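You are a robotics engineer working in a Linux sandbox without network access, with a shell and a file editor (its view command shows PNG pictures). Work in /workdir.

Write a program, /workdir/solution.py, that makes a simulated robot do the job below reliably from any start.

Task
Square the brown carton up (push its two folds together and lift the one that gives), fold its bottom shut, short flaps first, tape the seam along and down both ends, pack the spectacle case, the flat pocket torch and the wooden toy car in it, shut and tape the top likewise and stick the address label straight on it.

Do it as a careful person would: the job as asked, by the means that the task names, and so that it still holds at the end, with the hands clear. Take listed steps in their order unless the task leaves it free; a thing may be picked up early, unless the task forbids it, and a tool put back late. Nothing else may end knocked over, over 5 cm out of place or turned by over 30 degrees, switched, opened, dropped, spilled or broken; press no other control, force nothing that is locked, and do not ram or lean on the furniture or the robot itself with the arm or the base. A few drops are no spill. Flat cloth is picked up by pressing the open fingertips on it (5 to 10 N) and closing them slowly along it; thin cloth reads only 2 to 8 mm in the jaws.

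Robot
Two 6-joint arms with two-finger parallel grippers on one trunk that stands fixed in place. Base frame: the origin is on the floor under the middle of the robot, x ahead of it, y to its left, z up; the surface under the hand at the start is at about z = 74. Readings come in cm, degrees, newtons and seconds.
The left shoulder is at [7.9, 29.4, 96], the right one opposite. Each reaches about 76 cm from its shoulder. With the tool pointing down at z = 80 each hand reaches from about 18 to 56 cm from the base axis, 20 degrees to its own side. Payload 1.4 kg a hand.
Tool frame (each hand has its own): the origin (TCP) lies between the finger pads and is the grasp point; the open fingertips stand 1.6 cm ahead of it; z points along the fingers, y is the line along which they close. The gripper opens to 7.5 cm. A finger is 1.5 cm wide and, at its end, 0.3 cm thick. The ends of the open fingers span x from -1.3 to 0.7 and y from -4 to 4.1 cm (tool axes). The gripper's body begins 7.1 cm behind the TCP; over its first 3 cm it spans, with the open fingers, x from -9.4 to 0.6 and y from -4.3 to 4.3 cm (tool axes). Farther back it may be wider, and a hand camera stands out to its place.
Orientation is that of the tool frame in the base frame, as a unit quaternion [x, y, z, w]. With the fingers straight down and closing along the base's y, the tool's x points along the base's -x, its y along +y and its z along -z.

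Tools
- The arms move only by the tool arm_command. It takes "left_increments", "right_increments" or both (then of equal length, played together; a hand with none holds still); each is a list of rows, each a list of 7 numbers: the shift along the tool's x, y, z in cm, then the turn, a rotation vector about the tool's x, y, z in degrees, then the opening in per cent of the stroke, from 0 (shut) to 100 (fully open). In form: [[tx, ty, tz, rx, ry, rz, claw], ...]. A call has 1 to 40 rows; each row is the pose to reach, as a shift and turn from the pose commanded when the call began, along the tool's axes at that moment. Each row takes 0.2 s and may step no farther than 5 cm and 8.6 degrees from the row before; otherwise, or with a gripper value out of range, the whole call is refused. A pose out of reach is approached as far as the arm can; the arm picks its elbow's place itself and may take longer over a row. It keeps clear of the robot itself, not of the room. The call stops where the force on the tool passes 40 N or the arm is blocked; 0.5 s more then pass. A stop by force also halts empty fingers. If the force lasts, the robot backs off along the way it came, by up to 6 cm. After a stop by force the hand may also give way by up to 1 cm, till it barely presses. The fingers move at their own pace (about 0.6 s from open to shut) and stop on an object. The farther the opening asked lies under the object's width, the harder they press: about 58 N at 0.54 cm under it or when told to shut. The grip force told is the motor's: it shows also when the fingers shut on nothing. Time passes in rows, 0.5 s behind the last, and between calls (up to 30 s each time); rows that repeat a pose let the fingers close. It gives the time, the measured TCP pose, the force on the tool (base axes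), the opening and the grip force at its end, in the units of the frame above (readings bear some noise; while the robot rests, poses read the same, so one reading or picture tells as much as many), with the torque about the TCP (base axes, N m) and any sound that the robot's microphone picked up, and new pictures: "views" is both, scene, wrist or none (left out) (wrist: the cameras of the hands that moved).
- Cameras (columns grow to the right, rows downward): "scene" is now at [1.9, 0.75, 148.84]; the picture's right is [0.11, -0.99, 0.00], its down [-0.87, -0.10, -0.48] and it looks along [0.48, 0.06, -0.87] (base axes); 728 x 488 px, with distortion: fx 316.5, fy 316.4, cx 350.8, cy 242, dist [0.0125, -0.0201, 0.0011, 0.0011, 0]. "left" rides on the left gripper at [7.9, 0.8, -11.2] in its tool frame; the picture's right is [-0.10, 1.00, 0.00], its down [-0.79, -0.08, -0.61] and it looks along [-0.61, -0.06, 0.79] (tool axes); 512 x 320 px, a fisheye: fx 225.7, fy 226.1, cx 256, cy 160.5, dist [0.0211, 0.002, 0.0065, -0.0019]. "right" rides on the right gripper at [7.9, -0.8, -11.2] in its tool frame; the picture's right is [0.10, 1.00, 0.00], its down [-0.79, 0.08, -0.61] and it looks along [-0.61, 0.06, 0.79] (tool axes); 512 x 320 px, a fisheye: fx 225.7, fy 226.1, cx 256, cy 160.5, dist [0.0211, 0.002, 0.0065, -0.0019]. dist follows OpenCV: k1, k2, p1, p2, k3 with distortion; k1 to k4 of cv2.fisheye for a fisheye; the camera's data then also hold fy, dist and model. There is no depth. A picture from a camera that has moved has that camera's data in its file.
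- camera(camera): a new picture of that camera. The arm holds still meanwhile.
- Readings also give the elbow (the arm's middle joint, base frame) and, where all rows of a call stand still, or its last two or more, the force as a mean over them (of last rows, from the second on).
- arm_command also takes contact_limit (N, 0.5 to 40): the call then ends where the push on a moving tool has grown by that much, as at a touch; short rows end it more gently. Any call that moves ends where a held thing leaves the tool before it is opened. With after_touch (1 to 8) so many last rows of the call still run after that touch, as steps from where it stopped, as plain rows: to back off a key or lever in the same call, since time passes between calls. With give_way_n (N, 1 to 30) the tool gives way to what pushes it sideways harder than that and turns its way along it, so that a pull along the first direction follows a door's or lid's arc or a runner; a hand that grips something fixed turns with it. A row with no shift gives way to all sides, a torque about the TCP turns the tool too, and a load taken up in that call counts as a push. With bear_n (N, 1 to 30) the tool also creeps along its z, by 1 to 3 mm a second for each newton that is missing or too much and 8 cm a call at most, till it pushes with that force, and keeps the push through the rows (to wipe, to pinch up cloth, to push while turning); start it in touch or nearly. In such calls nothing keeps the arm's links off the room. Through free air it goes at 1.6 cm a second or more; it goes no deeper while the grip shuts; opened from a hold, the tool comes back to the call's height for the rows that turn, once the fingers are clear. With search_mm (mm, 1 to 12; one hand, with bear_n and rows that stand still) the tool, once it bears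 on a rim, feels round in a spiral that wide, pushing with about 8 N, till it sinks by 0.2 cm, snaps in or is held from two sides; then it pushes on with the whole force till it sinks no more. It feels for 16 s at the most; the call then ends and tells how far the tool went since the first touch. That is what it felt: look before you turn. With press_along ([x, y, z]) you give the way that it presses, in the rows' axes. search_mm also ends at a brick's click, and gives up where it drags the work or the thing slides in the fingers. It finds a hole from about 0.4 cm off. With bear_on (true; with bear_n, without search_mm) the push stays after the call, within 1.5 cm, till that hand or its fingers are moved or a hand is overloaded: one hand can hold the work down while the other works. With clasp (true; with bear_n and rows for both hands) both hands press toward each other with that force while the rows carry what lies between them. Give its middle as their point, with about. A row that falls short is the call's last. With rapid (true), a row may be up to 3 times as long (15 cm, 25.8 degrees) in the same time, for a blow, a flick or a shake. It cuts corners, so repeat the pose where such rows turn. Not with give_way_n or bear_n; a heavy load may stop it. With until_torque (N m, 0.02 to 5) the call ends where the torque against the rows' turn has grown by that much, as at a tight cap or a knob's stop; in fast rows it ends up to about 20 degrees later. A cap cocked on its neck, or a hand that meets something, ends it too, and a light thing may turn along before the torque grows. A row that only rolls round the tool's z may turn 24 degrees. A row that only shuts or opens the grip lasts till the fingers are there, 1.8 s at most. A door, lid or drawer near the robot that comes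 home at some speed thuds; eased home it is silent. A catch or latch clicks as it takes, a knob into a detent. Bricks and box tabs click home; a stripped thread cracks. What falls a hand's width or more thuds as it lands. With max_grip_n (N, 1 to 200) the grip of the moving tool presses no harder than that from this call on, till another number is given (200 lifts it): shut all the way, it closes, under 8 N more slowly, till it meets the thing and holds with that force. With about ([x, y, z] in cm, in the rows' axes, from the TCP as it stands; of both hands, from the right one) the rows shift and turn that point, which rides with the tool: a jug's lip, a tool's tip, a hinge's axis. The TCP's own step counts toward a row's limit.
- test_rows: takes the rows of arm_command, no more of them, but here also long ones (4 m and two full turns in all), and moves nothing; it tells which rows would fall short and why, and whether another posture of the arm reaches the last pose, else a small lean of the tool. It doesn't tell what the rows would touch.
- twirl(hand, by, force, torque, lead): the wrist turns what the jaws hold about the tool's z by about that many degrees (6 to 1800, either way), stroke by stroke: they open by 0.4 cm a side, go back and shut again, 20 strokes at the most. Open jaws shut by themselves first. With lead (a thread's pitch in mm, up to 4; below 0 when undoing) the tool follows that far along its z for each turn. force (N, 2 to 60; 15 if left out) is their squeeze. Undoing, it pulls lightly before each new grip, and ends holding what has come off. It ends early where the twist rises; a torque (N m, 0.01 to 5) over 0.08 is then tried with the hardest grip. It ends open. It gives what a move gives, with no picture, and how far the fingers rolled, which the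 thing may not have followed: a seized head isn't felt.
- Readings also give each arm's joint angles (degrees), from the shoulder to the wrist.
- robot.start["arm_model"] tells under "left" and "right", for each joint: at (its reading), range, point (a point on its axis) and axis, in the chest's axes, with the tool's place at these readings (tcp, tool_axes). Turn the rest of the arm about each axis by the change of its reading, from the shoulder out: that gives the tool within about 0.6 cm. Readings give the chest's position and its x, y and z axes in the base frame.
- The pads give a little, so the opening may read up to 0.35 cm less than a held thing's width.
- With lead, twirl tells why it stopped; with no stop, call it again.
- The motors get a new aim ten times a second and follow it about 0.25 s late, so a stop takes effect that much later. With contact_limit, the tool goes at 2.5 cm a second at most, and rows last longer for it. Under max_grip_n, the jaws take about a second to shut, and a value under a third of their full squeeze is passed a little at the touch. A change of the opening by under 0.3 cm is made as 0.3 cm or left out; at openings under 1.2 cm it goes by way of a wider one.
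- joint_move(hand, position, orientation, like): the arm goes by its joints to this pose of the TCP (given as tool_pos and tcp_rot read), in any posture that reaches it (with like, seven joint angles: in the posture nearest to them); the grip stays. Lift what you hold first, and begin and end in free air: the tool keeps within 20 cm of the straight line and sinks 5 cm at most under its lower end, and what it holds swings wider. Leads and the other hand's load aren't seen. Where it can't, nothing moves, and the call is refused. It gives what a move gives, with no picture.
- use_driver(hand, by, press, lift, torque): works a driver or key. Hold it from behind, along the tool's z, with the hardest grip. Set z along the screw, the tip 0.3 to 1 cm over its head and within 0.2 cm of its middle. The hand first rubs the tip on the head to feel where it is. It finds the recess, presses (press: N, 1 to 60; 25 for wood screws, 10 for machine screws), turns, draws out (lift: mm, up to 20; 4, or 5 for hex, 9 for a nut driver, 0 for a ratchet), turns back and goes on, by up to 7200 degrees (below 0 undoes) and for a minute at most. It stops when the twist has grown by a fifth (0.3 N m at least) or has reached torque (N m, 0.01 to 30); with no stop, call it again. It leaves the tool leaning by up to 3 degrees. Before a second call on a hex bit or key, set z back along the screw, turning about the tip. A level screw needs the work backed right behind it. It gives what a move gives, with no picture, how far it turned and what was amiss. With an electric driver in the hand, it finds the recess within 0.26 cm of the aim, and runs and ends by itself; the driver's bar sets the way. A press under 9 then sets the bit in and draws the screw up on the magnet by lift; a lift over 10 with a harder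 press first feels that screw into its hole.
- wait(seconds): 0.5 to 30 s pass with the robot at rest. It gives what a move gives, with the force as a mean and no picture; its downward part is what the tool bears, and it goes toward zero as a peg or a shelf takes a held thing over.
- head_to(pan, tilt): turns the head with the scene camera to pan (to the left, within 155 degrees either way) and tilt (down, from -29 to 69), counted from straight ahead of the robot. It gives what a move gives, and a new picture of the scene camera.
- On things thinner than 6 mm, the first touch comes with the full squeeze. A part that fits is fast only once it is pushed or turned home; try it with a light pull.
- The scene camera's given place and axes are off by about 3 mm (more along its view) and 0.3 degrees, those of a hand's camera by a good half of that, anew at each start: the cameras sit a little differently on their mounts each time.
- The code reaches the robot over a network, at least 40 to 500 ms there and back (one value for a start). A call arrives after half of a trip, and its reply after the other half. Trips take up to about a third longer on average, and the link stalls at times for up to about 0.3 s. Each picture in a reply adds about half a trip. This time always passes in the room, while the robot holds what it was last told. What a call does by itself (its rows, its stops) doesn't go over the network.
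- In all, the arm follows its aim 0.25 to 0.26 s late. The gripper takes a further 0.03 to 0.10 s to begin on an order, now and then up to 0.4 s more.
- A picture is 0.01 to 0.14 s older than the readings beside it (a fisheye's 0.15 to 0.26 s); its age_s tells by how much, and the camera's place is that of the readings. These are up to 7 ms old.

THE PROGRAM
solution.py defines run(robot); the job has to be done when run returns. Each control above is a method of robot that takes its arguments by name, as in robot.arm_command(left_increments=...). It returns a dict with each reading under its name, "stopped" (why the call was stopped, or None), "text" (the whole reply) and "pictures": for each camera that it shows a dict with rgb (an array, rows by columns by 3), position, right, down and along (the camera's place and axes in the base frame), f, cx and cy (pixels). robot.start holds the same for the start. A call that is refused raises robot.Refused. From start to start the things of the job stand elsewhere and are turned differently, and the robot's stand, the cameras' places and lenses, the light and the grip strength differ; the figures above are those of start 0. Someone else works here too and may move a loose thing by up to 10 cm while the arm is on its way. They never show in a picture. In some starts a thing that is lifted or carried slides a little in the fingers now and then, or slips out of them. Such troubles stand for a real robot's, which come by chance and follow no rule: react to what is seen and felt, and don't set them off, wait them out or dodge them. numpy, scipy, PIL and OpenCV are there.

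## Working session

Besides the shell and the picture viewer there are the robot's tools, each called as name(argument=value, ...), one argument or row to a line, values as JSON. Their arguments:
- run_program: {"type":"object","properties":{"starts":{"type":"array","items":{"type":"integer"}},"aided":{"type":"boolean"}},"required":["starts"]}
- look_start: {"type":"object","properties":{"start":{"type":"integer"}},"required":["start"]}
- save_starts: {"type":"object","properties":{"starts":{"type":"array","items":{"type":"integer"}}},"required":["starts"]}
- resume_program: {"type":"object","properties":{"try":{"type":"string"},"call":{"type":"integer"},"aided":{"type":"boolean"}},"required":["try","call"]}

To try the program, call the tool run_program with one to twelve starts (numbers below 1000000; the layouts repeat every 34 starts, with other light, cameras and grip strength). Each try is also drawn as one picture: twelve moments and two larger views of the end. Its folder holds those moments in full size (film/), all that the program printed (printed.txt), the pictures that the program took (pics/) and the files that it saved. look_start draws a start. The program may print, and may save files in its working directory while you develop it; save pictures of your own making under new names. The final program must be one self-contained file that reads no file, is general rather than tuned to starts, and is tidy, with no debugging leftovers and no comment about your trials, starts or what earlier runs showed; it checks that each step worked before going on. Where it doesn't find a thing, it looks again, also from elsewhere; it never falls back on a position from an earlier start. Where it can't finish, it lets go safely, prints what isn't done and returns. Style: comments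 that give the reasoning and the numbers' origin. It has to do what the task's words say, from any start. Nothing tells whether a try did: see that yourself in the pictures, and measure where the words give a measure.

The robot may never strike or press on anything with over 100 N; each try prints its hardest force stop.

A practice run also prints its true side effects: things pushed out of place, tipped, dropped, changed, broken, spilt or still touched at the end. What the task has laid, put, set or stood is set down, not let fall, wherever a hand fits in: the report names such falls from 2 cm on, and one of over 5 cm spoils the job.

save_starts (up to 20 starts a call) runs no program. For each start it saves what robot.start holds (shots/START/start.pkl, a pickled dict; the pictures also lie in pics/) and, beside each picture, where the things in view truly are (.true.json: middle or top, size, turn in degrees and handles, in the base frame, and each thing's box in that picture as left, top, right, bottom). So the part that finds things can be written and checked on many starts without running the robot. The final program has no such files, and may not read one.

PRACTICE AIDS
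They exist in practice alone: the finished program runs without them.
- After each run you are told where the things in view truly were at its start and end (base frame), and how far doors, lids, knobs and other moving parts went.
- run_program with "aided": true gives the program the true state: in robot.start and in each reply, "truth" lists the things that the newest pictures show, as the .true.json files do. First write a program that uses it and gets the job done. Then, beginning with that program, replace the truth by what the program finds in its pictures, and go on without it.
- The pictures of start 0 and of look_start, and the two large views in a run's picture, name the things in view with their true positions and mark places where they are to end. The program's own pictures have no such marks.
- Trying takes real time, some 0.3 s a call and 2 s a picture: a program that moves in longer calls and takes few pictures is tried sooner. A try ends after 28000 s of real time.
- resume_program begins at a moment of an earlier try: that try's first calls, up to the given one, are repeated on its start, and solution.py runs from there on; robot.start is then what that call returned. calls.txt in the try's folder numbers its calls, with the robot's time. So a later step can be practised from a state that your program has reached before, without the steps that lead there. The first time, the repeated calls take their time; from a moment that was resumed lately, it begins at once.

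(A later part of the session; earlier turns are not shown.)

```bash
cd /workdir && sed -n 1,290p src/steps3.py
```

```text
# ---------------------------------------------------------------- forming the carton
# Angle of the short walls and the squeeze (N) at it, which falls as the walls get a lever. Past 100 degrees a wall
# would meet the left hand.
SQUEEZE = [(2, 24), (4, 24), (7, 23), (15, 16), (22, 12), (35, 8), (50, 6), (70, 4), (90, 4), (102, 4)]
SPRUNG = 45  # about where the walls spring back to
OUTWARD = {"left": -1, "right": 1}


def on_its_side(flat, shear):
    """The flat carton with its short walls raised, on the long wall that was under."""
    right = flat[:3, 0]
    T = pose(flat[:3, 3] + (cos(shear) - 1) * WIDTH / 2 * right, frame(cross(right, Z), x=right))
    return Carton(T, shear).resting()


def at_fold(hand, flat, slope, angle=2, force=0.0, outside=0.0, height=0.7):
    """The closed finger ends against a fold, pressing toward the other one. The right fold rises with the angle.

    The hand's slope is its tilt away from the carton, its lean toward the robot, a half turn or none, and how much nearer
    to the robot than the fold's middle it is. A leaning hand rolls, so that the lowest corner of its finger ends leads.
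    """
    tilt, lean, roll, nearer = slope
    out = OUTWARD[hand] * flat[:3, 0]
    middle = flat[:3, 3] - nearer * flat[:3, 1] + height * Z
    p = middle + ((LENGTH + WIDTH) / 2 + outside) * out
    push = -force * cos(angle / 2) * out
    if hand == "right":
        p = p + WIDTH * (out * (cos(angle) - cos(2)) + Z * (sin(angle) - sin(2)))
        push = force * unit(middle - (LENGTH + WIDTH) / 2 * out - p)
    else:
        p = p + np.clip(angle - 50, 0, 40) / 80 * Z
        tilt += max(0, angle - 100 + 0.75 * (90 - 2 * tilt)) * 0.4
    R = frame(-Z * cos(tilt) - out * sin(tilt), x=-flat[:3, 1]) @ rot(Z, roll + OUTWARD[hand] * min(lean, 20))
    return loaded(hand, tip_at(p, rot(flat[:3, 0], lean) @ R), (push, p))


def folds_plan(job, stages, skip=()):
    """Slopes with which both hands can follow the carton through stages of its flat place, the angle and the force.

    If they only slide it, the hands may stand more upright, and they may be at the flaps' edges too.
    """
    def way(hand, tilt, lean, roll, nearer):
        slope = tilt, lean, roll, nearer
        if not (lean and roll) and all(solve(hand, at_fold(hand, flat, slope, *stage))[1] > 2 for flat, *stage in stages):
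            return (come_down(at_fold(hand, stages[0][0], slope, outside=2.8))
                    + [at_fold(hand, flat, slope, angle) for flat, angle, _ in stages])

    def cost(tilt, lean, roll, nearer):
        # At a lean of 50 degrees the hand's camera is as low as the finger ends.
        return 0.04 * abs(tilt - tilts[0]) + 0.015 * lean + 0.06 * max(0, lean - 40) + 0.3 * nearer / places[-1]

    tilts, places = ((28, 20, 36), (0, 3)) if stages[-1][1] > 2 else ((15, 25, 35), (0, 5, 10))
    best = Plan(-99.0, None, None)
    for nearer in places:
        if best.score < 0.8:
            plan = job.choose_both(way, [tilts, range(0, 51, 10), (0, 180), [nearer]], opening=0, enough=2.0, cost=cost,
                                   skip=["carton", *skip])
            best = max(best, plan, key=lambda entry: entry.score)
    return best


def feel_table(job, plan):
    """Brings the finger ends down beside the folds and gives the height that they read on the table."""
    flat = job.places["carton"]
    for hand in HANDS:
        job.opening[hand] = 0
        job.travel(hand, shifted(plan.way[hand][0], Z))
    sight = job.look()
    if not job.review(sight) or not job.find("carton", sight) or differ(job.places["carton"], flat, 1.2, 4):
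        raise Missed("something has moved")
    job.put("carton", flat)
    job.glide(**{h: [job.ahead(h, shifted(plan.way[h][1], 1.1 * Z))] for h in HANDS}, step=1)
    return {h: tip[2] - TABLE for h, tip in job.feel(HANDS, -Z).items()}


class Squeeze:
    """Both hands on the folds of the flat carton.

    Pushed at its outer corners the carton is at dead centre, and only a push at the creases between the two layers opens
    it. These lie 0.35 and 0.9 cm over the table. So the hands' height is put right again and again as the wrists bend.
    """

    def __init__(self, job, plan, heights):
        self.job, self.slopes, self.flat, self.angle = job, plan.choice, job.places["carton"], 2
        felt = feel_table(job, plan)
        # A leaning hand that drags on the table digs in, so the hands keep above it till they have met the folds.
        job.glide(**{h: [shifted(job.aim[h], Z)] for h in HANDS})
        self.height = {h: felt[h] + max(above, 0.35) for h, above in zip(HANDS, heights)}
        self.outside, self.lift = dict.fromkeys(HANDS, 2.2), dict.fromkeys(HANDS, 0.3)
        self.level(0)
        # The command for a push lies higher than the fold, so the hands must touch before they push.
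        for outside in np.arange(1.9, -2.5, -0.45):
            self.outside = dict.fromkeys(HANDS, outside)
            self.level(0, 0.8)
            if self.slack() < -1.1:
                self.outside = {h: outside + self.behind(h) for h in HANDS}
                self.height = {h: felt[h] + above for h, above in zip(HANDS, heights)}
                return
        raise Stopped("the fingers do not meet the folds")

    def unloaded(self, hand):
        return apply(at_fold(hand, self.flat, self.slopes[hand], self.angle, 0, self.outside[hand], self.height[hand]), TIP)

    def behind(self, hand):
        return OUTWARD[hand] * self.flat[:3, 0] @ (self.job.tip(hand) - self.unloaded(hand))

    def slack(self):
        """How much nearer to each other the finger ends are than they should be."""
        return -sum(map(self.behind, HANDS))

    def follow(self, stages, **options):
        # Each newton bends the hand down by 0.013 cm more than it reads.
        self.job.glide(**{h: [at_fold(h, self.flat, self.slopes[h], angle, force, self.outside[h],
                                      self.height[h] + self.lift[h] + 0.013 * force) for angle, force in stages]
                          for h in HANDS}, **options)
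        self.angle = stages[-1][0]

    def level(self, force, share=1.0):
        self.follow([(self.angle, force)], step=0.7)
        for h in HANDS:
            self.lift[h] += np.clip(share * (self.unloaded(h)[2] + 0.013 * force - self.job.tip(h)[2]), -0.4, 0.4)

    def hold(self, force):
        self.level(force)
        if self.slack() > 1 + force / 12:
            raise Stopped("a finger has slid over its fold")

    def carry(self, goal, force, up):
        """Takes the carton to another place, so far above the table."""
        self.height = {h: z + up for h, z in self.height.items()}
        for self.flat in [self.flat] * (up > 0) + slide_way(self.flat, goal):
            self.job.put("carton", self.flat)
            self.hold(force)
        self.height = {h: z - up for h, z in self.height.items()}


def leave_folds(job, flat):
    job.glide(**{h: [shifted(job.aim[h], out * OUTWARD[h] * flat[:3, 0] + up * (Z - 0.3 * X)) for out, up in ((3, 1.5), (3, 7))]
                 for h in HANDS})


def slide_way(flat, goal, count=0):
    return [blend(flat, goal, t) for t in np.linspace(0, 1, count or 1 + steps(flat, goal, 2.5, 5))]


def sliding(flat, goal):
    return [(place, 2, 5) for place in slide_way(flat, goal, 4)]


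def opening(flat, goal):
    return ([(flat, *SQUEEZE[0])] + [(place, *SQUEEZE[3]) for place in slide_way(flat, goal, 3)]
            + [(goal, *stage) for stage in SQUEEZE[6::3]] + [(goal, 80, 4), (goal, SPRUNG, 0)])


def slide_carton(job, goal):
    """Slides the flat carton between the finger ends, which just clear the table."""
    plan = feasible(folds_plan(job, sliding(job.places["carton"], goal)), "slide the carton")
    squeeze = Squeeze(job, plan, (0.35, 0.6))
    squeeze.carry(goal, 3.5, 0)
    squeeze.level(0)


def open_carton(job, goal, height, harder):
    """Squeezes the two folds together and lifts the right one on its arc. Once the folds have opened a little they are
    grooves that hold the finger ends, and the carton can be carried by them to where it is wanted next."""
    flat = job.places["carton"]
    squeeze = Squeeze(job, feasible(folds_plan(job, opening(flat, goal)), "reach the carton's folds"), (0.15, height))
    stages = [(angle, min(31, force * harder)) for angle, force in SQUEEZE]
    for share in (0.3, 0.55, 0.8, 1):
        squeeze.hold(share * stages[0][1])
    squeeze.follow(stages[:4], step=1)
    if differ(flat, goal, 1, 3):
        squeeze.carry(goal, stages[3][1], 1.0)
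    squeeze.follow(stages[3:7], step=1)
    # At 50 degrees, a carton that has come up flat keeps the hands 3.7 cm farther apart.
    if squeeze.slack() < -1.5:
        return squeeze.follow([(35, 6), (20, 6), (7, 6), (2, 5), (2, 0)], step=1)
    squeeze.follow(SQUEEZE[7:], step=1)
    job.call("wait", seconds=8)
    squeeze.follow([(90, 3), (70, 2), (55, 1), (SPRUNG, 0)], step=1.5)


def choose_places(job):
    """Where to leave the opened carton for standing it up, and whether to slide it there before opening it.

    The nearer it has to lie to the robot, the more it must be turned to the left hand, which takes it by a flap.
    The loose things are taken to be away, and the room that all this takes is reserved.
    """
    flat, fixed = job.places["carton"], job.others("carton", *LOOSE)
    places = [lying(x, y, yaw) for x, y, yaw in itertools.product(range(35, 51, 3), range(-34, -5, 4), range(-130, -69, 10))
              if yaw < -100 + 4 * (x - 39)]
    places = [T for T in places if room(filled(KINDS["carton"].blocks(T)), fixed) > 1.5]
    best_for_the_hand = lying(48, -20, -85), lying(41, -30, -120)
    places.sort(key=lambda T: min((0.6 * vec(*gap(T, flat)) + gap(T, good)) @ vec(1, 0.3) for good in best_for_the_hand))
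    best = (-99, None)
    for goal in [flat] + places:
        cartons = carton_way(job, on_its_side(goal, SPRUNG), LOOSE)
        stand = stand_plan(job, cartons, LOOSE)
        for slide in (False, True)[:1 + (goal is not flat)]:
            score, ways = stand.score + 0.5, [("left", stand.way)]
            for stages in [opening(goal, goal), sliding(flat, goal)] if slide else [opening(flat, goal)]:
                if score > best[0]:
                    plan = folds_plan(job, stages, LOOSE)
                    score, ways = min(score, plan.score + 1 - 0.6 * slide), ways + list((plan.way or {}).items())
            if score > best[0]:
                best = (score, goal, slide, cartons, ways)
            if best[0] > 0.8:
                break
        if best[0] > 0.8:
            break
    if best[1] is None:
        raise Failed("found no place to open the carton")
    _, goal, slide, cartons, ways = best
    swept = [KINDS["carton"].blocks(T) for T in slide_way(flat, goal)] + [carton.blocks() for carton in cartons]
    job.reserve(np.vstack([*map(filled, swept), *(b for hand, way in ways for b in job.shapes(hand, way, 0))]))
    return goal, slide


def has_opened(job):
    """Looks whether the carton is a lying tube or still flat."""
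    flat = job.places["carton"]
    if job.see_carton(on_its_side(flat, 25), shear=23) and job.carton.shear > 18:
        return True
    job.put("carton", flat)
    job.search("carton")
    return False


def square_up(job):
    """From try to try, the right hand meets its fold at another height and the squeeze gets harder."""
    tries = [(1.1, 1.1), (1.2, 1.2), (0.95, 1.3), (1.3, 1.3), (1.05, 1.3), (0.8, 1.3), (1.15, 1.3)]
    planned_for = None
    for _ in range(16):
        if planned_for is None or differ(job.places["carton"], planned_for, 1, 3):
            planned_for, (goal, slide) = job.places["carton"], choose_places(job)
        if make_room(job):
            continue
        try:
            if slide:
                slide_carton(job, goal)
            elif tries:
                open_carton(job, goal, *tries.pop(0))
            else:
                break
        except Missed:
            job.search("carton", *LOOSE)
            continue
        except Stopped:
            pass
        leave_folds(job, job.places["carton"])
        if has_opened(job):
            return job.reserve()
    raise Failed("the carton did not open")


def see_again(job, shear=0):
    if not job.see_carton(job.carton, shear):
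        raise Failed("lost sight of the carton")
    return job.carton


def still_there(job, shear=0):
    before = job.carton
    return not differ(see_again(job, shear).T, before.T, 1.5, 5)


def again_if_missed(step):
    """Repeats a step if the carton turns out to be elsewhere before the hand has done anything to it."""
    def repeated(job, *args):
        for _ in range(4):
            try:
                return step(job, *args)
            except Missed:
                pass
        return step(job, *args)
    return repeated


def arrive(job, hand, opening, T, shear=0):
    job.opening[hand] = opening
    job.travel(hand, T)
    if not still_there(job, shear):
        raise Missed("the carton does not stay in place")


def grasp_flap(job, hand, opening, way, shear=0):
    arrive(job, hand, opening, way[0], shear)
    job.move(hand, *[job.ahead(hand, T) for T in way[1:]], step=1.5)
```

```bash
cd /workdir && sed -n 290,560p src/steps3.py
```

```text
    job.move(hand, *[job.ahead(hand, T) for T in way[1:]], step=1.5)
    job.jaws(hand, 0)
    if not job.pinching(hand):
        job.missed.append(way[-1])
        job.jaws(hand, opening)
        job.move(hand, *way[-2::-1])
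        see_again(job, shear)
        raise Missed("cannot get hold of a flap")
    job.missed.clear()


def pinch(along, slant, flip, reach=5.8):
    """The hand on a flap, in the flap's frame. With a slant of 90 it comes along the crease."""
    return pose([along, 0, reach], frame(vec(sin(slant), 0, -cos(slant)), y=flip * Y))


def at_bench(job, carton, shear):
    """The carton on the bench. However it is sheared, its far wall is in the same place."""
    carton = carton.but(T=job.bench, shear=shear)
    return carton.moved((job.bench[:3, 1] - carton.across) * WIDTH / 2).resting()


def carton_way(job, start, skip=()):
    """Poses of the carton from lying to standing on the bench, on the way that keeps farthest from other things."""
    goal = at_bench(job, start, start.shear)
    yaw = wrap(bearing(goal.seam) - bearing(start.seam))
    upright = pose(start.middle, goal.moved(yaw=-yaw).T[:3, :3])

    def way(lift, late_shift, late_turn):
        found = []
        for t in np.linspace(0, 1, 9):
            carton = start.but(T=blend(start.T, upright, min(1, 1.15 * t)))
            carton = carton.moved((goal.middle - start.middle) * t ** late_shift, yaw * t ** late_turn)
            found.append(carton.resting(lift * min(1, 5 * t, 4 * (1 - t))))
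        return found

    best = (-99, None)
    for choice in itertools.product((3, 5.5), (0.6, 1, 2), (0.6, 1, 2)):
        cartons = way(*choice)
        free = room(np.vstack([filled(c.blocks()) for c in cartons[1:-1]]), job.others("carton", *skip) + TRUNK)
        best = max(best, (free, cartons), key=lambda entry: entry[0])
        if free > 1.5:
            break
    return best[1]


def stand_plan(job, cartons, skip=()):
    """The flap bends outward as far as the hand must point down to take it, and keeps a third of that bend. For packing,
    that is room for the wrist.

    The lower finger keeps a centimetre more from the short flap beside it: rising under that, it would shear the tube flat.
    """
    start = cartons[0]

    def way(bend, along, slant, reach):
        grip = pinch(along, slant, -1, reach)
        held = [c.hinge(1, -bend * max(0.35, 1 - i / 3)) @ grip for i, c in enumerate(cartons)]
        level = pose((start.hinge(1, 0) @ grip)[:3, 3], held[0][:3, :3])
        return [shifted(level, (10.8 - reach) * start.axis), level, held[0]] + held

    beside = [Block(start.hinge(2) @ pose(FLAP / 2 * Z), (WIDTH, CARD + 2, FLAP + 2))]
    work = [start.blocks() + beside] * 2 + [start.blocks(held=1) + beside] * 2 + [c.blocks(held=1) for c in cartons[1:]]
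    return job.choose("left", way, [range(5, 36, 10), range(1, 8), range(-75, -29, 5), (6.2, 7)], work=work,
                      opening=[OPEN, OPEN, 4] + [1] * len(cartons), skip=["carton", *skip], enough=2.0,
                      cost=lambda bend, along, slant, reach: 0.02 * (bend if start.lower else 25 - min(bend, 25))
                      + 0.08 * max(0, bend - 25) + 0.03 * along + reach - 6.2)


@again_if_missed
def stand_up(job):
    """Takes the lying carton by its upper long flap and stands it on the bench. The left hand keeps hold."""
    if job.carton.axis[2] > 0.5:
        return
    cartons = carton_way(job, job.carton)
    plan = feasible(stand_plan(job, cartons), "stand the carton up")
    grasp_flap(job, "left", OPEN, plan.way[:3], 6 * (job.carton.lower is not None))
    try:
        job.move("left", *plan.way[4:], step=1.5, turn=4, hold=1)
    except Stopped:
        # It has come to lie or to stand somewhere on its way.
        job.blocks["carton"] += cartons[-1].hull()
        job.jaws("left", 3.5)
        job.back_off("left")
        job.park(*HANDS)
        if not any(job.see_carton(c, 15) for c in (cartons[0], cartons[-1], cartons[-1].moved(yaw=-25), cartons[0].moved(yaw=25))):
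            raise Failed("lost sight of the carton")
        raise Missed("the carton slips out of the fingers")
    # If the pinch is nearer to the flap's edge than meant, the hand now bears on the carton.
    job.move("left", shifted(job.aim["left"], max(0, (job.at("left") - job.aim["left"])[2, 3]) * Z))
    job.put_carton(cartons[-1].folded(1, -0.35 * plan.choice[0]))


LONG_FLAP = {"left": 1, "right": 3}  # the far one and the near one
SPREAD = -38  # a long flap that is bent out so far springs back to about -17 degrees


def off_flap(job, hand, k):
    """Opens a pinch and leaves over the flap's edge."""
    job.jaws(hand, 3.5)
    job.move(hand, shifted(job.aim[hand], 5.5 * job.carton.hinge(k)[:3, 2]))


@again_if_missed
def take_long_flap(job, hand, cartons):
    """A hand takes its long flap from above, on its own half, with a grip that it can keep through these poses of the
    carton. If the other hand holds its flap, it is taken to go along."""
    k, mate, cartons = LONG_FLAP[hand], other(hand), [job.carton] * 2 + cartons
    mates = job.pinching(mate) and job.shapes(mate, holding(job, mate, cartons))

    def way(*choice):
        held = [c.hinge(k) @ pinch(*choice) for c in cartons]
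        return [shifted(held[0], 5 * Z)] + held[1:]

    plan = feasible(job.choose(hand, way, [(4, 6, 8), range(-75, 46, 15), (1, -1)], skip=["carton"], enough=2.0, mates=mates,
                               opening=[OPEN] * 2 + [2] * (len(cartons) - 2), work=[c.blocks() for c in cartons],
                               cost=lambda along, slant, flip: 0.1 * (8 - along) + 0.01 * abs(slant + 15)), "take a long flap")
    grasp_flap(job, hand, OPEN, plan.way[:2])


def holding(job, hand, cartons, k=None):
    """The poses of a hand that keeps its pinch on a long flap through these poses of the carton."""
    k = k or LONG_FLAP[hand]
    return [carton.hinge(k) @ inv(job.carton.hinge(k)) @ job.aim[hand] for carton in cartons]


def take_both_flaps(job, cartons):
    """The left hand keeps the pinch that it has, if that will do."""
    if job.pinching("left") and job.rate("left", holding(job, "left", cartons), 1, ["carton"]) < 0:
        take_long_flap(job, "right", cartons[:0])
        off_flap(job, "left", 1)
    for hand in HANDS:
        if not job.pinching(hand):
            take_long_flap(job, hand, cartons)


def lead_by_flaps(job, cartons, **options):
    job.glide(**{hand: holding(job, hand, cartons) for hand in HANDS}, step=1, **options)
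    job.put_carton(cartons[-1])


def off_both_flaps(job):
    for hand, k in LONG_FLAP.items():
        off_flap(job, hand, k)
    job.park("left")


def steer(job, hand):
    """Slides the held carton back to the bench: each pinch turns it by the few degrees that the hand is off."""
    seen = see_again(job)
    goal = at_bench(job, seen, seen.shear)
    job.move(hand, goal.T @ inv(seen.T) @ job.aim[hand], step=1, turn=3)
    job.put_carton(goal)


def on_end_wall(carton, hand, point, pitch, inward, roll):
    """The closed finger ends at that point of an end wall. With inward at 90 degrees they would be square to it."""
    out = OUTWARD[hand] * X
    R = frame(cos(inward) * (cos(pitch) * Y - sin(pitch) * Z) - sin(inward) * out, x=-out) @ rot(Z, roll)
    return carton.T @ tip_at(point + out * (LENGTH / 2 + 0.9), R)


def squeezing(hand, T, push):
    return loaded(hand, T, (push, apply(T, TIP)))


def choose_clasp(job, way, rolls, cost, **rating):
    return job.choose_both(way, [range(0, 91, 15), (25, 30, 35, 45, 55, 65, 75), rolls], cost=cost, opening=0, enough=2.0, **rating)


def carry_clasped(job, ways, force):
    """Takes the carton between the finger ends along ways that begin and end clear of it. Tells whether it was still there.

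    A stiff hand's push changes by all its size within the error of its place, so the squeeze is put right by its reading.
    """
    def inward(hand, i):
        return unit(apply(ways[other(hand)][i], TIP) - apply(ways[hand][i], TIP))

    def command(hand, i, push, nearer):
        return shifted(squeezing(hand, ways[hand][i], push * inward(hand, i)), nearer * inward(hand, i))

    def squeeze(*stages, hold=0):
        job.glide(**{h: [command(h, *stage) for stage in stages] for h in HANDS}, step=0.7, hold=hold)
        return -np.mean([job.force(h) @ inward(h, 1) for h in HANDS])

    for hand in HANDS:
        job.opening[hand] = 0
        job.travel(hand, ways[hand][0])
    if not still_there(job):
        return False
    give = np.mean([inward(h, 1) @ (apply(command(h, 1, force, 0), TIP) - apply(ways[h][1], TIP)) for h in HANDS]) / force
    free, nearer, last = squeeze((1, 0, -1.3), hold=2), 0.0, len(ways["left"]) - 2
    for _ in range(5):
        lacking = force + free - squeeze((1, force, nearer), hold=2)
        if TRACE: print("   clasp %.1f lacking %.1f nearer %.1f give %.2f" % (free, lacking, nearer, give))
        if lacking < force / 4:
            break
        nearer += np.clip(give * lacking, 0.25, 0.7)
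    squeeze(*[(i, force, nearer) for i in range(2, last + 1)], (last, 0, 0))
    job.glide(**{hand: ways[hand][-1:] for hand in HANDS}, step=1.2)
    return True


def slide_to(job, place, shift, turn):
    """Slides the standing carton between two finger ends, unless it is within so many centimetres and degrees of the place.

    The carton lines up with where the finger ends truly are, so a further try aims off by as much as the last one missed.
    """
    goal = aim = job.carton.but(T=place).resting()
    for _ in range(4):
        carton = job.carton
        if not differ(carton.T, goal.T, shift, turn):
            return

        def way(hand, *slope):
            T, there = [on_end_wall(c, hand, 0 * Z, *slope) for c in (carton, aim)]
            there = tip_at(apply(there, TIP), T[:3, :3])
            return [shifted(T, 3 * OUTWARD[hand] * carton.seam), T, there, shifted(there, 3 * OUTWARD[hand] * aim.seam + 2 * Z)]

        plan = choose_clasp(job, way, (0, 90, -90, 180), lambda pitch, inward, roll: 0.01 * (75 - inward),
                            work=[carton.blocks()] * 2 + [aim.blocks()] * 2, skip=["carton"])
        if plan.score < -1.5:
            return
        if carry_clasped(job, plan.way, 9):
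            job.put_carton(goal)
            aim = aim.moved(yaw=np.clip(wrap(bearing(goal.seam) - bearing(see_again(job).seam)), -8, 8))


def set_square(job):
    """Shears the tube to square by its two long flaps: as far past it as it goes first, since the creases keep only two
    thirds of a bend."""
    job.carton = job.carton.but(shear=job.carton.shear + 10)
    carton = see_again(job, 20)
    if not job.pinching("left"):
        take_long_flap(job, "left", [at_bench(job, carton, shear) for shear in (carton.shear, 90, 133)])
    if differ(carton.T, at_bench(job, carton, carton.shear).T, 2, 6):
        steer(job, "left")
        carton = see_again(job, 10)

    def stages(*shears):
        return [at_bench(job, carton, shear).moved(0.6 * Z - 5 * max(0, -cos(shear)) * job.bench[:3, 0]) for shear in shears]

    take_long_flap(job, "right", stages(carton.shear, 90, 133))
    lead_by_flaps(job, stages(*np.linspace(carton.shear, 133, 9)))
    job.call("wait", seconds=10)
    lead_by_flaps(job, stages(*range(120, 89, -10)) + [at_bench(job, carton, 90).folded(1, 0)], hold=2)
    off_both_flaps(job)
    if abs(see_again(job, 10).shear - 90) > 12:
        raise Failed("the carton does not stay square")


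def spread_long_flaps(job):
    """Bends both long flaps outward, which makes room for the wrist's motor in packing. Pulled apart, they keep the
    carton from tipping."""
    def spread(share):
        return at_bench(job, job.carton, 90).folded(1, share * SPREAD).folded(3, share * SPREAD)

    take_both_flaps(job, [spread(0), spread(1)])
    lead_by_flaps(job, [spread(0.3), spread(0.65), spread(1)], turn=5, hold=8)
    lead_by_flaps(job, [spread(0.45)], turn=5)
    off_both_flaps(job)
    see_again(job)
```

```bash
cd /workdir && cat src/steps4.py
```

```text
# ---------------------------------------------------------------- shutting an end
KEPT = 0.57  # the share of a bend that a crease keeps if it has lasted 10 s


def iron(p, azimuth, steeper=0):
    """Finger ends at p, pointing down so far that the fingers' slanted edge lies level for 11 cm behind them."""
    return pointing(p, 54 + steeper, azimuth, 180)


@again_if_missed
def bend_short_flap(job, k):
    """Takes a short flap by its edge and bends it in as far as the hand fits between the long flaps.

    A push could not begin this: the finger ends slide on the flaps from about 8 degrees on, and the soft tube shears away.
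    """
    carton = job.carton

    def way(last, *choice):
        held = [carton.hinge(k, share * last) @ pinch(*choice, reach=7.2) for share in (0, 0.3, 0.55, 0.8, 1)]
        return [shifted(held[0], 4.5 * Z)] + held

    plan = feasible(job.choose("right", way, [(55, 50, 45), (-3, -1.5, 0, 1.5, 3), range(-50, 51, 10), (1, -1)], enough=2.0,
                               opening=[OPEN] * 2 + [0.4] * 4, skip=["carton"], work=[carton.but(shear=90).blocks(held=k)] * 6,
                               cost=lambda last, along, slant, flip: 0.1 * (55 - last) + 0.004 * abs(slant)), "bend a short flap")
    grasp_flap(job, "right", OPEN, plan.way[:2])
    job.move("right", *plan.way[2:], step=1.2, turn=4)
    job.call("wait", seconds=10)
    job.move("right", *plan.way[4:2:-1], step=1.2, turn=5)
    job.put_carton(carton.folded(k, KEPT * plan.choice[0]))
    off_flap(job, "right", k)


@again_if_missed
def iron_short_flap(job, k, last):
    """Presses straight down on the bent flap's edge, which needs no second hand. Down between the walls, the
    flap squares the tube. The finger ends point to the right flap's crease, so that one can be pressed past level."""
    carton, first = job.carton.but(shear=90), job.carton.upper[k]
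    # The flap's angle, how far the finger ends are past its edge and over it, and the force.
    stages = [(first, 3.8, 2.5, 0), (first, 3.8, -0.4, 0), (50, 3.5, -0.4, 3), (70, 2.8, -0.4, 5), (88, 2.2 + k, -0.4, 6)]
    tips = [carton.on_flap(k, angle, FLAP) + past * carton.seam + up * Z for angle, past, up, _ in stages]
    tips.append(carton.on_flap(k, last, 6.2) if k == 0 else tips[-1])

    def way(swing, steeper):
        return [iron(p, bearing(carton.seam) + swing, steeper * share) for p, share in zip(tips, (0, 0, 0, 0, 0.3, 1))]

    plan = feasible(job.choose("right", way, [(0, -8, 8), (5, 10) if k else (12, 18)], opening=0, skip=["carton"],
                               work=[carton.blocks(held=k)] * 6, cost=lambda swing, _: 0.05 * abs(swing)), "press a short flap")
    arrive(job, "right", 0, plan.way[0])
    job.move("right", *[loaded("right", job.ahead("right", T), (-stage[3] * Z, apply(T, TIP)))
                        for T, stage in zip(plan.way[1:], stages[1:] + stages[-1:])], step=1.2)
    job.call("wait", seconds=10)
    job.move("right", *plan.way[4::-1], step=1.5)
    job.put_carton(carton.folded(k, KEPT * last))


def off_the_end(carton, T):
    """The way out of a pinch on a long flap. The wrist rises, for it is close to its limit and to the robot's stand."""
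    return turned(drawn_back(T, 5.5), carton.across, 12, apply(T, -4 * Z))


@again_if_missed
def pinch_long_flap(job, k):
    """Takes a long flap near its left end, with the fingers along its crease."""
    carton, toward = job.carton, (1 if k == 1 else -1)

    def way(along, slant):
        held = [carton.hinge(k, angle) @ pinch(along * toward, -slant * toward, -toward, 6.3) for angle in (carton.upper[k], 30, 62, 78)]
        return [shifted(held[0], 4.5 * carton.hinge(k)[:3, 2]), *held, off_the_end(carton, held[-1])]

    shut = carton.folded(0, 90).folded(2, 90)
    work = [shut.blocks()] * 2 + [shut.blocks(held=k)] * 2 + [[]] * 2
    plan = feasible(job.choose("left", way, [(9.0, 9.4), (90, 86, 82, 76, 70, 60)], opening=[5, 5, 1, 1, 1, 1], skip=["carton"],
                               work=work, mates=[job.body("right")] * 6, enough=2.0,
                               cost=lambda along, slant: along - 9.0 + (0.2 if k == 1 else 0.05) * (90 - slant)), "take a long flap by its end")
    grasp_flap(job, "left", 5.5, plan.way[:2])


def folding(job, k, *angles):
    """The left hand's poses for these angles of the long flap that it holds."""
    return holding(job, "left", [job.carton.folded(k, angle) for angle in angles], k)


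def fold_long_flap(job, k, angle):
    angles = np.linspace(job.carton.upper[k], angle, 2 + int(abs(angle - job.carton.upper[k]) / 8))
    job.move("left", *folding(job, k, *angles[1:]), step=1.2, turn=4)
    job.put_carton(job.carton.folded(k, angle))


def spread_near_flap(job):
    """The right hand bends its flap out of the way and leaves it."""
    *out, back = holding(job, "right", [job.carton.folded(3, SPREAD * share) for share in (0.6, 1, 0.45)])
    job.move("right", *out, step=1.2, turn=5, hold=8)
    job.move("right", back, step=1.2, turn=5)
    job.put_carton(job.carton.folded(3, 0.45 * SPREAD))
    off_flap(job, "right", 3)


def hold_short_flaps(job):
    """Lays the slanted edge of the right hand's fingers across both short flaps and presses them level.

    Left as they spring back, they would jam the first long flap.
    """
    carton = job.carton
    level = carton.middle + (HEIGHT / 2 - 0.1) * Z

    def way(swing, lean, aside):
        edge = level - aside * carton.across
        forward = heading(bearing(carton.seam) + swing)
        T = turned(iron(edge + 5.6 * forward, bearing(forward)), carton.seam, lean, edge)
        # The left flap stands higher, and the heel of the fingers must not come down in front of its edge.
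        return [shifted(T, up * Z - back * forward) for up, back in ((11, 2), (5.5, 2), (3.7, 0), (0, 0))]

    work = [carton.blocks()] + [carton.folded(0, 120).folded(2, 120).folded(1, a).blocks() for a in (0, 0, 20)]
    plan = feasible(job.choose("right", way, [(0, 8, 16, 24), (0, 10, 20), (0, 1, 2, 3)], opening=0, skip=["carton"], work=work,
                               mates=job.shapes("left", folding(job, 1, 32) * 4), cost=lambda swing, lean, aside: 0.02 * (swing + lean)),
                    "hold the short flaps")
    job.opening["right"] = 0
    job.travel("right", plan.way[0])
    *down, low = [job.ahead("right", T) for T in plan.way[1:]]
    job.move("right", *down, loaded("right", low, (-7 * Z, level)), step=1.2, hold=2)
    return plan.way[0]


def finish_long_flap(job, k):
    """The left hand folds as far as its finger under the flap allows. There the right one takes over and presses the flap
    level for a while. Otherwise it would spring back so far that one hand could not press both long flaps down."""
    fold_long_flap(job, k, 60)
    for angle in range(64, 81, 4):
        lag = job.lag("left")
        fold_long_flap(job, k, angle)
        # Once that finger is caught on the end wall, the hand tips the carton and lags by 1.3 cm more with each step.
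        if (job.lag("left") - lag)[2] > 0.45:
            fold_long_flap(job, k, angle - 4)
            break
    eased, carton = *folding(job, k, job.carton.upper[k] - 4), see_again(job)

    def way(along, *slope):
        spots = [carton.on_flap(k, angle, 5.4 / sin(angle)) + along * carton.seam for angle in (72, 90)]
        return [pointing(p, *slope) for p in (spots[0] + 5 * Z, *spots)]

    work = [carton.folded(k, angle).blocks() for angle in (55, 76, 92)]
    plan = feasible(job.choose("right", way, [(4, 7), (45, 55, 65), range(-60, 91, 30), (0, 180, 90, -90)], opening=0, enough=1.5,
                               skip=["carton"], work=work, mates=[job.body("left")] * 3,
                               cost=lambda along, pitch, azimuth, roll: 0.02 * (65 - pitch) + 0.03 * along), "press a long flap")
    job.opening["right"] = 0
    job.travel("right", plan.way[0])
    on, level = [job.ahead("right", T) for T in plan.way[1:]]
    job.move("right", shifted(on, 2.2 * Z), step=1)
    job.feel(["right"], -Z, 4, 0.35, 3.2)
    job.opening["left"] = 1.6
    # From a flap that is steeper than 75 degrees, which is 1.7 cm over level here, the right hand would push the carton away.
    sink = max(0.3, job.tip("right")[2] - apply(plan.way[2], TIP)[2] - 1.7)
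    job.glide([eased], [shifted(job.aim["right"], -sink * Z)], step=0.5, hold=3)
    job.move("left", off_the_end(carton, eased), step=1.2, turn=3)
    job.move("right", loaded("right", level, (-8 * Z, apply(level, TIP))), step=1)
    job.call("wait", seconds=10)
    job.move("right", on, plan.way[0], step=1.2)
    job.put_carton(carton.folded(k, KEPT * 90))
    job.park("right")
    see_again(job)


def flap_left_up(job):
    """1 if the far long flap stands up, which leaves the dark inside in view. -1 if the near one does, which then
    juts out beyond the carton's end. Else 0."""
    carton, sight = see_again(job), job.look()
    body, card = sight.draw(carton.panels()) > 0, sight.mask("card")
    inside = sight.draw([prism(carton.T @ pose(2.2 * Y), oblong(6.5, 3.4), *[HEIGHT / 2 + CARD] * 2)]) > 0
    inside &= ~sight.behind(job.body("left"), 0.2)
    dark = sight.light < np.percentile(sight.light[card & body], 80) - 1.0
    beyond = sight.draw([apply(carton.hinge(3, 48), [[x, 0, z] for x in (0, LENGTH / 2) for z in (0, FLAP)])]) > 0
    beyond &= ~grown(body, 4) & ~job.printed(sight)
    if TRACE: print("   dark", (dark & inside).sum(), inside.sum(), "jut", (card & beyond).sum(), beyond.sum())
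    # The edge of the dark hand may take up 40 of the pixels.
    return 1 if (dark & inside).sum() > 40 + 0.2 * inside.sum() else -int((card & beyond).sum() > 0.4 * beyond.sum())


def seam_gapes(job):
    """A shut seam is a fifth darker than the card at the most."""
    sight = job.look()
    sharp = sight.dark_line(job.carton.T @ pose([5, 0, HEIGHT / 2 + CARD]), 8, 4, sight.mask("card"))[1]
    if TRACE: print("   gape %.2f" % sharp)
    return sharp > 0.45


@again_if_missed
def press_long_flaps(job):
    """Presses the long flaps down with a finger on each, near their left ends, and stays there.

    If the fingers miss one, they come again more to that side.
    """
    aside = 0.0
    for _ in range(4):
        carton = job.carton
        shut = carton.but(upper=None)
        top = carton.middle + (HEIGHT / 2 + CARD) * Z - 7 * carton.seam + aside * carton.across
        plan = feasible(job.choose("left", lambda pitch: [pointing(top + up * Z, pitch, bearing(carton.seam)) for up in (7.5, 0)],
                                   [(25, 35, 45, 55)], cost=lambda pitch: 0.02 * abs(pitch - 38), opening=OPEN, skip=["carton"],
                                   work=[carton.blocks(), shut.blocks()]), "press the long flaps")
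        arrive(job, "left", OPEN, plan.way[0])
        job.settle({"left": plan.way[0]}, turn=True)
        low = job.ahead("left", plan.way[1])
        job.move("left", low, loaded("left", low, (-16 * Z, top)), step=1, hold=2)
        # Nearer to the seam the fingers have more lever on the flaps.
        job.opening["left"] = 3.5
        job.move("left", loaded("left", shifted(low, -aside * carton.across), (-14 * Z, top)), hold=4)
        job.put_carton(shut)
        side = 0 if carton.upper is None else flap_left_up(job)
        if not side and job.tip("left")[2] < top[2] + 1.6 and not (carton.upper and seam_gapes(job)):
            return
        # A finger that has gone between the flaps must not hook them.
        job.jaws("left", 2.2)
        job.move("left", low, plan.way[0], step=1.5)
        job.put_carton(job.carton.but(upper=carton.upper))
        see_again(job)
        aside = aside + 1.1 * side if side else aside / 2
    raise Failed("the long flaps do not go down")


def shut_far_flap(job):
    take_long_flap(job, "right", [job.carton.folded(3, SPREAD), at_bench(job, job.carton, 90)])
    steer(job, "right")
    pinch_long_flap(job, 1)
    spread_near_flap(job)
    steer(job, "left")
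    if job.carton.upper[1] > 0:
        fold_long_flap(job, 1, 0)
    above = hold_short_flaps(job)
    fold_long_flap(job, 1, 32)
    job.move("right", above, step=2)
    job.put_carton(job.carton.folded(0, 88).folded(2, 88))
    finish_long_flap(job, 1)


def shut_near_flap(job):
    slide_to(job, job.bench, 3.5, 10)
    job.park("right")
    pinch_long_flap(job, 3)
    steer(job, "left")
    finish_long_flap(job, 3)


def shut_end(job):
    """Short flaps, then long flaps, as far as they are not folded yet. A flap that has been level rests at 50 degrees."""
    slide_to(job, job.bench, 2.5, 6)
    job.park("left")
    # The goods leave room for a flap to go 16 degrees past level.
    for k, last in ((0, 106 if job.packed else 115), (2, 88)):
        if job.carton.upper[k] < 20:
            bend_short_flap(job, k)
            see_again(job, 8)
        if job.carton.upper[k] < 48:
            iron_short_flap(job, k, last)
            see_again(job)
    for k, step in ((1, shut_far_flap), (3, shut_near_flap)):
        if job.carton.upper[k] < 48:
            step(job)
    job.park("left")


# ---------------------------------------------------------------- taping
END = LENGTH / 2 + CARD + ROLLER  # from the carton's middle to the roller on an end wall
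TAIL = 4.8  # the tape goes about so far down the ends on the leaflet
WALL_SWERVE = 0.45  # on the left end, the play in the wrist lets the roller go so much farther from the robot than it reads


class Seam:
    """The roller's place is given by how far it is along the seam, from the middle toward the left end, and how high
    over the top. The gun hangs nose down and leans back by so many degrees."""

    def __init__(self, carton):
        self.top, self.way = carton.middle + (HEIGHT / 2 + CARD) * Z, -carton.seam
        self.across = carton.across
        self.line = self.aside = 0.0  # across the seam: where the roller should read, and where it is told to go for that

    def hand(self, along, height, lean, forward=0.0, down=0.0):
        """The command for that pose of the gun, with these pushes (N) at the roller."""
        nose = self.way * sin(lean) - Z * cos(lean)
        G = pose(self.top + along * self.way + self.aside * self.across + height * Z, frame(cross(Z, self.way), x=nose))
        return loaded("right", G @ TAPING_GRIP, (forward * self.way - down * Z, G[:3, 3]), (GUN_WEIGHT * Z, apply(G, GUN_MIDDLE)))

    def roller(self, job):
        p = (job.at("right") @ inv(TAPING_GRIP))[:3, 3] - self.top
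        return p @ self.way, p[2], p @ self.across

    def go(self, job, *stages, step=0.6, **options):
        """As the gun leans, the soft wrist lets the roller stray by up to 2 cm, so each move steers it back to its line."""
        self.aside = np.clip(self.aside + np.clip(0.8 * (self.line - self.roller(job)[2]), -1.5, 1.5), -4, 4)
        job.move("right", *[self.hand(*stage) for stage in stages], step=step, turn=3, **options)
        return self.roller(job)[:2]

    def centre(self, job, height):
        """Tape sticks only with the roller within 1.5 cm of the seam, which is about how far it strays from its reading.
        So the head compares the roller's black near end, 2.4 cm from its middle, with the seam ahead of it."""
        sight, here = job.look(), pose(self.top + self.roller(job)[0] * self.way, frame(Z, x=self.way))
        end, black = sight.dark_line(here @ pose([1, 2.4, height]), 9, 2, ~sight.mask("blue"))
        seam, sharp = sight.dark_line(here @ pose(7 * X), 8, 4, sight.mask("card"))
        if TRACE: print("   centre %.1f %.2f %.1f %.2f" % (end, black, seam, sharp))
        if black > 0.2:
            self.line = np.clip(self.roller(job)[2] + end - (seam if sharp > 0.06 else 0), -2.5, 2.5)


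def pin_plan(job, seam, lean):
    """The left finger ends on the far long flap, clear of the gun's way over the left half."""
    run = [(1, ROLLER, -10), (5, ROLLER, -25), (8, ROLLER, lean), (END + 3, 0, lean), (END + 2, -TAIL, lean), (END + 5, -TAIL, lean + 20)]
    mates = job.shapes("right", [seam.hand(*stage) for stage in run])
    carton = job.carton

    def way(along, *slope):
        return [pointing(seam.top + along * seam.way + 6 * carton.across, *slope)] * len(run)

    def cost(along, pitch, azimuth, roll):
        return 0.003 * abs(roll) + 0.05 * abs(along - 3) + 0.06 * (42 - pitch)

    return feasible(job.choose("left", way, [(0, 3, 5, 7), (20, 27, 35, 42), range(-120, -59, 10), (0, -45, 45, -90, 90)], cost,
                               opening=0, skip=["carton"], work=[carton.blocks()] * len(run), mates=mates),
                    "hold the carton for the tape")


def draw_tape(job):
    """Up the right end, along the seam and down the left end, where the blade cuts the tape.

    The head cannot see the right end. This tells whether it sounded right there: tape rips where a strip begins and as it
    is laid, and it snaps where a strip ends.
    """
    seam = Seam(job.carton)
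    stages = [(8, ROLLER), (END, -1), (END, -TAIL)]
    lean = next((a for a in (-52, -49, -46) if all(solve("right", seam.hand(*s, a, -2.5))[1] > 3 for s in stages)), -44)
    pin, go = pin_plan(job, seam, lean).way[0], partial(seam.go, job)
    job.travel("right", seam.hand(-10, ROLLER + 2.5, 4), step=2.5, turn=5)
    seam.centre(job, seam.roller(job)[1])
    go((-END - 4, ROLLER + 2, 0), (-END - 6, -1, 4), (-END - 6, -TAIL, 8), step=1.5)
    since, middle = len(job.heard), seam.line
    # The wrist gives 1.4 cm a newton along the seam, so a push finds the wall wherever it exactly is.
    wall = go((-END, -TAIL, 8, 3), step=1, hold=2)[0]
    for push, aside in ((4.5, 0), (6, 0), (6, -0.8), (6, 0.8), (7, 0)):
        seam.line = middle + aside
        wall = go((wall, -TAIL, 8, push), hold=2)[0]
        go((wall, -TAIL + 1.8, 8, push), hold=1)
        whole = "rip" in job.heard[since:]
        if TRACE: print("   wall", len(LOG) - 1, push, aside, whole)
        if whole:
            break
        go((wall, -TAIL + 1.8, 8, 0), (wall, -TAIL, 8, 0), step=1)
    since = len(job.heard)
    go((wall, -2, 8, push))
    for height in np.arange(-1.6, 4.5, 0.4):
        if go((wall, height, 8, 4))[0] > wall + 1.5:
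            break
    else:
        raise Stopped("the roller does not get over the carton's edge")
    # The strip ends if the roller goes on for more than about 3 cm round the edge without pressing.
    level = go((wall + 1.8, height, 8, 0, 5), hold=2)[1]
    level = go((wall + 4, level, 6, 0, 5))[1]
    seam.centre(job, ROLLER)
    level = go((-4, level, -3, 0, 5))[1]
    whole = whole and "snap" not in job.heard[since:]
    level = go((1, level, -10, 0, 5))[1]
    # Half the seam holds the flaps, so the left hand can make way.
    job.move("left", shifted(job.at("left"), 2 * Z + 2 * seam.way), shifted(job.at("left"), 5 * Z + 6 * seam.way))
    job.opening["left"] = 0
    job.travel("left", shifted(pin, 3 * Z))
    job.press("left", pin, -15 * Z)
    seam.centre(job, ROLLER)
    # The roller is up to 2 cm from where it reads, and that changes with the lean. So the gun takes the lean for
    # the end wall while it still feels the top.
    end = END + np.clip(wall + END, -1.5, 1.5)
    for along, tilt in ((4, -24), (6, -38), (7.5, lean)):
        level = go((end - END + along, level, tilt, 0, 5))[1]
    under = level - ROLLER
    for along in np.arange(end - 3, END + 5, 0.8):
        end, height = go((along, level, lean, 0, 5.5), step=0.4)
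        if height < level - 1:
            break
    else:
        raise Stopped("the roller does not get to the carton's edge")
    seam.line = middle = seam.line - WALL_SWERVE
    # A roller that came back any higher would ride on the edge and push the carton along.
    under -= max(0, go((end + 0.3, under - 1.2, lean))[1] - under + 1.2)
    end = go((end, under - 1.2, lean), (end - 2.5, under - 1.2, lean, -3), hold=2)[0]
    for push, aside in ((4, 0), (6, 0), (6, -0.9), (6, 0.9)):
        seam.line = middle + aside
        go((end, under - 0.9, lean, -push - 0.5), hold=2)
        since = len(job.heard)
        go((end, under - TAIL + 0.2, lean, -push))
        if TRACE: print("   end", len(LOG) - 1, push, aside, job.heard[since:])
        if "rip" in job.heard[since:] or aside > 0:
            break
        go((end, under - TAIL, lean), (end, under - 0.9, lean), step=1)
    since = len(job.heard)
    for tilt in range(lean + 8, lean + 27, 6):
        go((end, under - TAIL + 0.2, tilt, -3.5))
        if "snap" in job.heard[since:]:
            break
    go((end + 6, under - TAIL, tilt), (end + 6, 6, tilt / 2), step=1.5)
    return whole


def tape_shows(job):
    """Whether the head sees tape on every centimetre of the seam and of the first 3 cm down the left end."""
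    carton, sight = job.carton, job.look()
    top = carton.middle + (HEIGHT / 2 + CARD) * Z
    spots = [top + along * carton.seam for along in range(-10, 11)]
    spots += [top - (LENGTH / 2 + CARD) * carton.seam - down * Z for down in (0, 1, 2, 3)]
    px = sight.project([[p + aside * carton.across for aside in (-1, 0, 1)] for p in spots]).round().astype(int)
    return bool(sight.mask("tape")[px[..., 1], px[..., 0]].any(1).all())


@again_if_missed
@again_if_lost
def tape_once(job, name):
    """If the roller goes astray, the gun has slid in the fingers, and the next try takes it afresh."""
    def grip(gun):
        if room_for_taping_grip(job, gun) < -1:
            raise Missed("cannot reach the tape gun")
        return TAPING_GRIP

    ready_gun(job)
    slide_to(job, taping_place(job), 2.2, 4)
    take_gun(job, grip)
    carton, since = job.carton, len(job.heard)
    try:
        press_long_flaps(job)
        if differ(job.carton.T, carton.T, 3.5, 7):
            raise Failed("the carton has been pushed away")
        whole = draw_tape(job)
    except Failed as trouble:
        if TRACE: print("   taping:", trouble)
        if job.heard[since:].count("rip") < 5:
            job.put_carton(job.carton.but(upper=carton.upper))
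        if isinstance(trouble, Slipped):
            raise
        whole = False
        job.move("right", shifted(job.at("right"), 10 * Z), step=1.5)
    job.move("left", shifted(drawn_back(job.at("left"), 1.5), 4 * Z), step=1.2)
    set_down(job, "right")
    return whole


def tape_seam(job):
    """Tapes the folded end while the left hand holds it shut, and goes over it again if the strip has a gap."""
    for _ in range(4):
        whole = tape_once(job, "tape gun")
        job.park("left")
        see_again(job)
        if whole and tape_shows(job):
            return
    raise Failed("the tape does not cover the seam")
```

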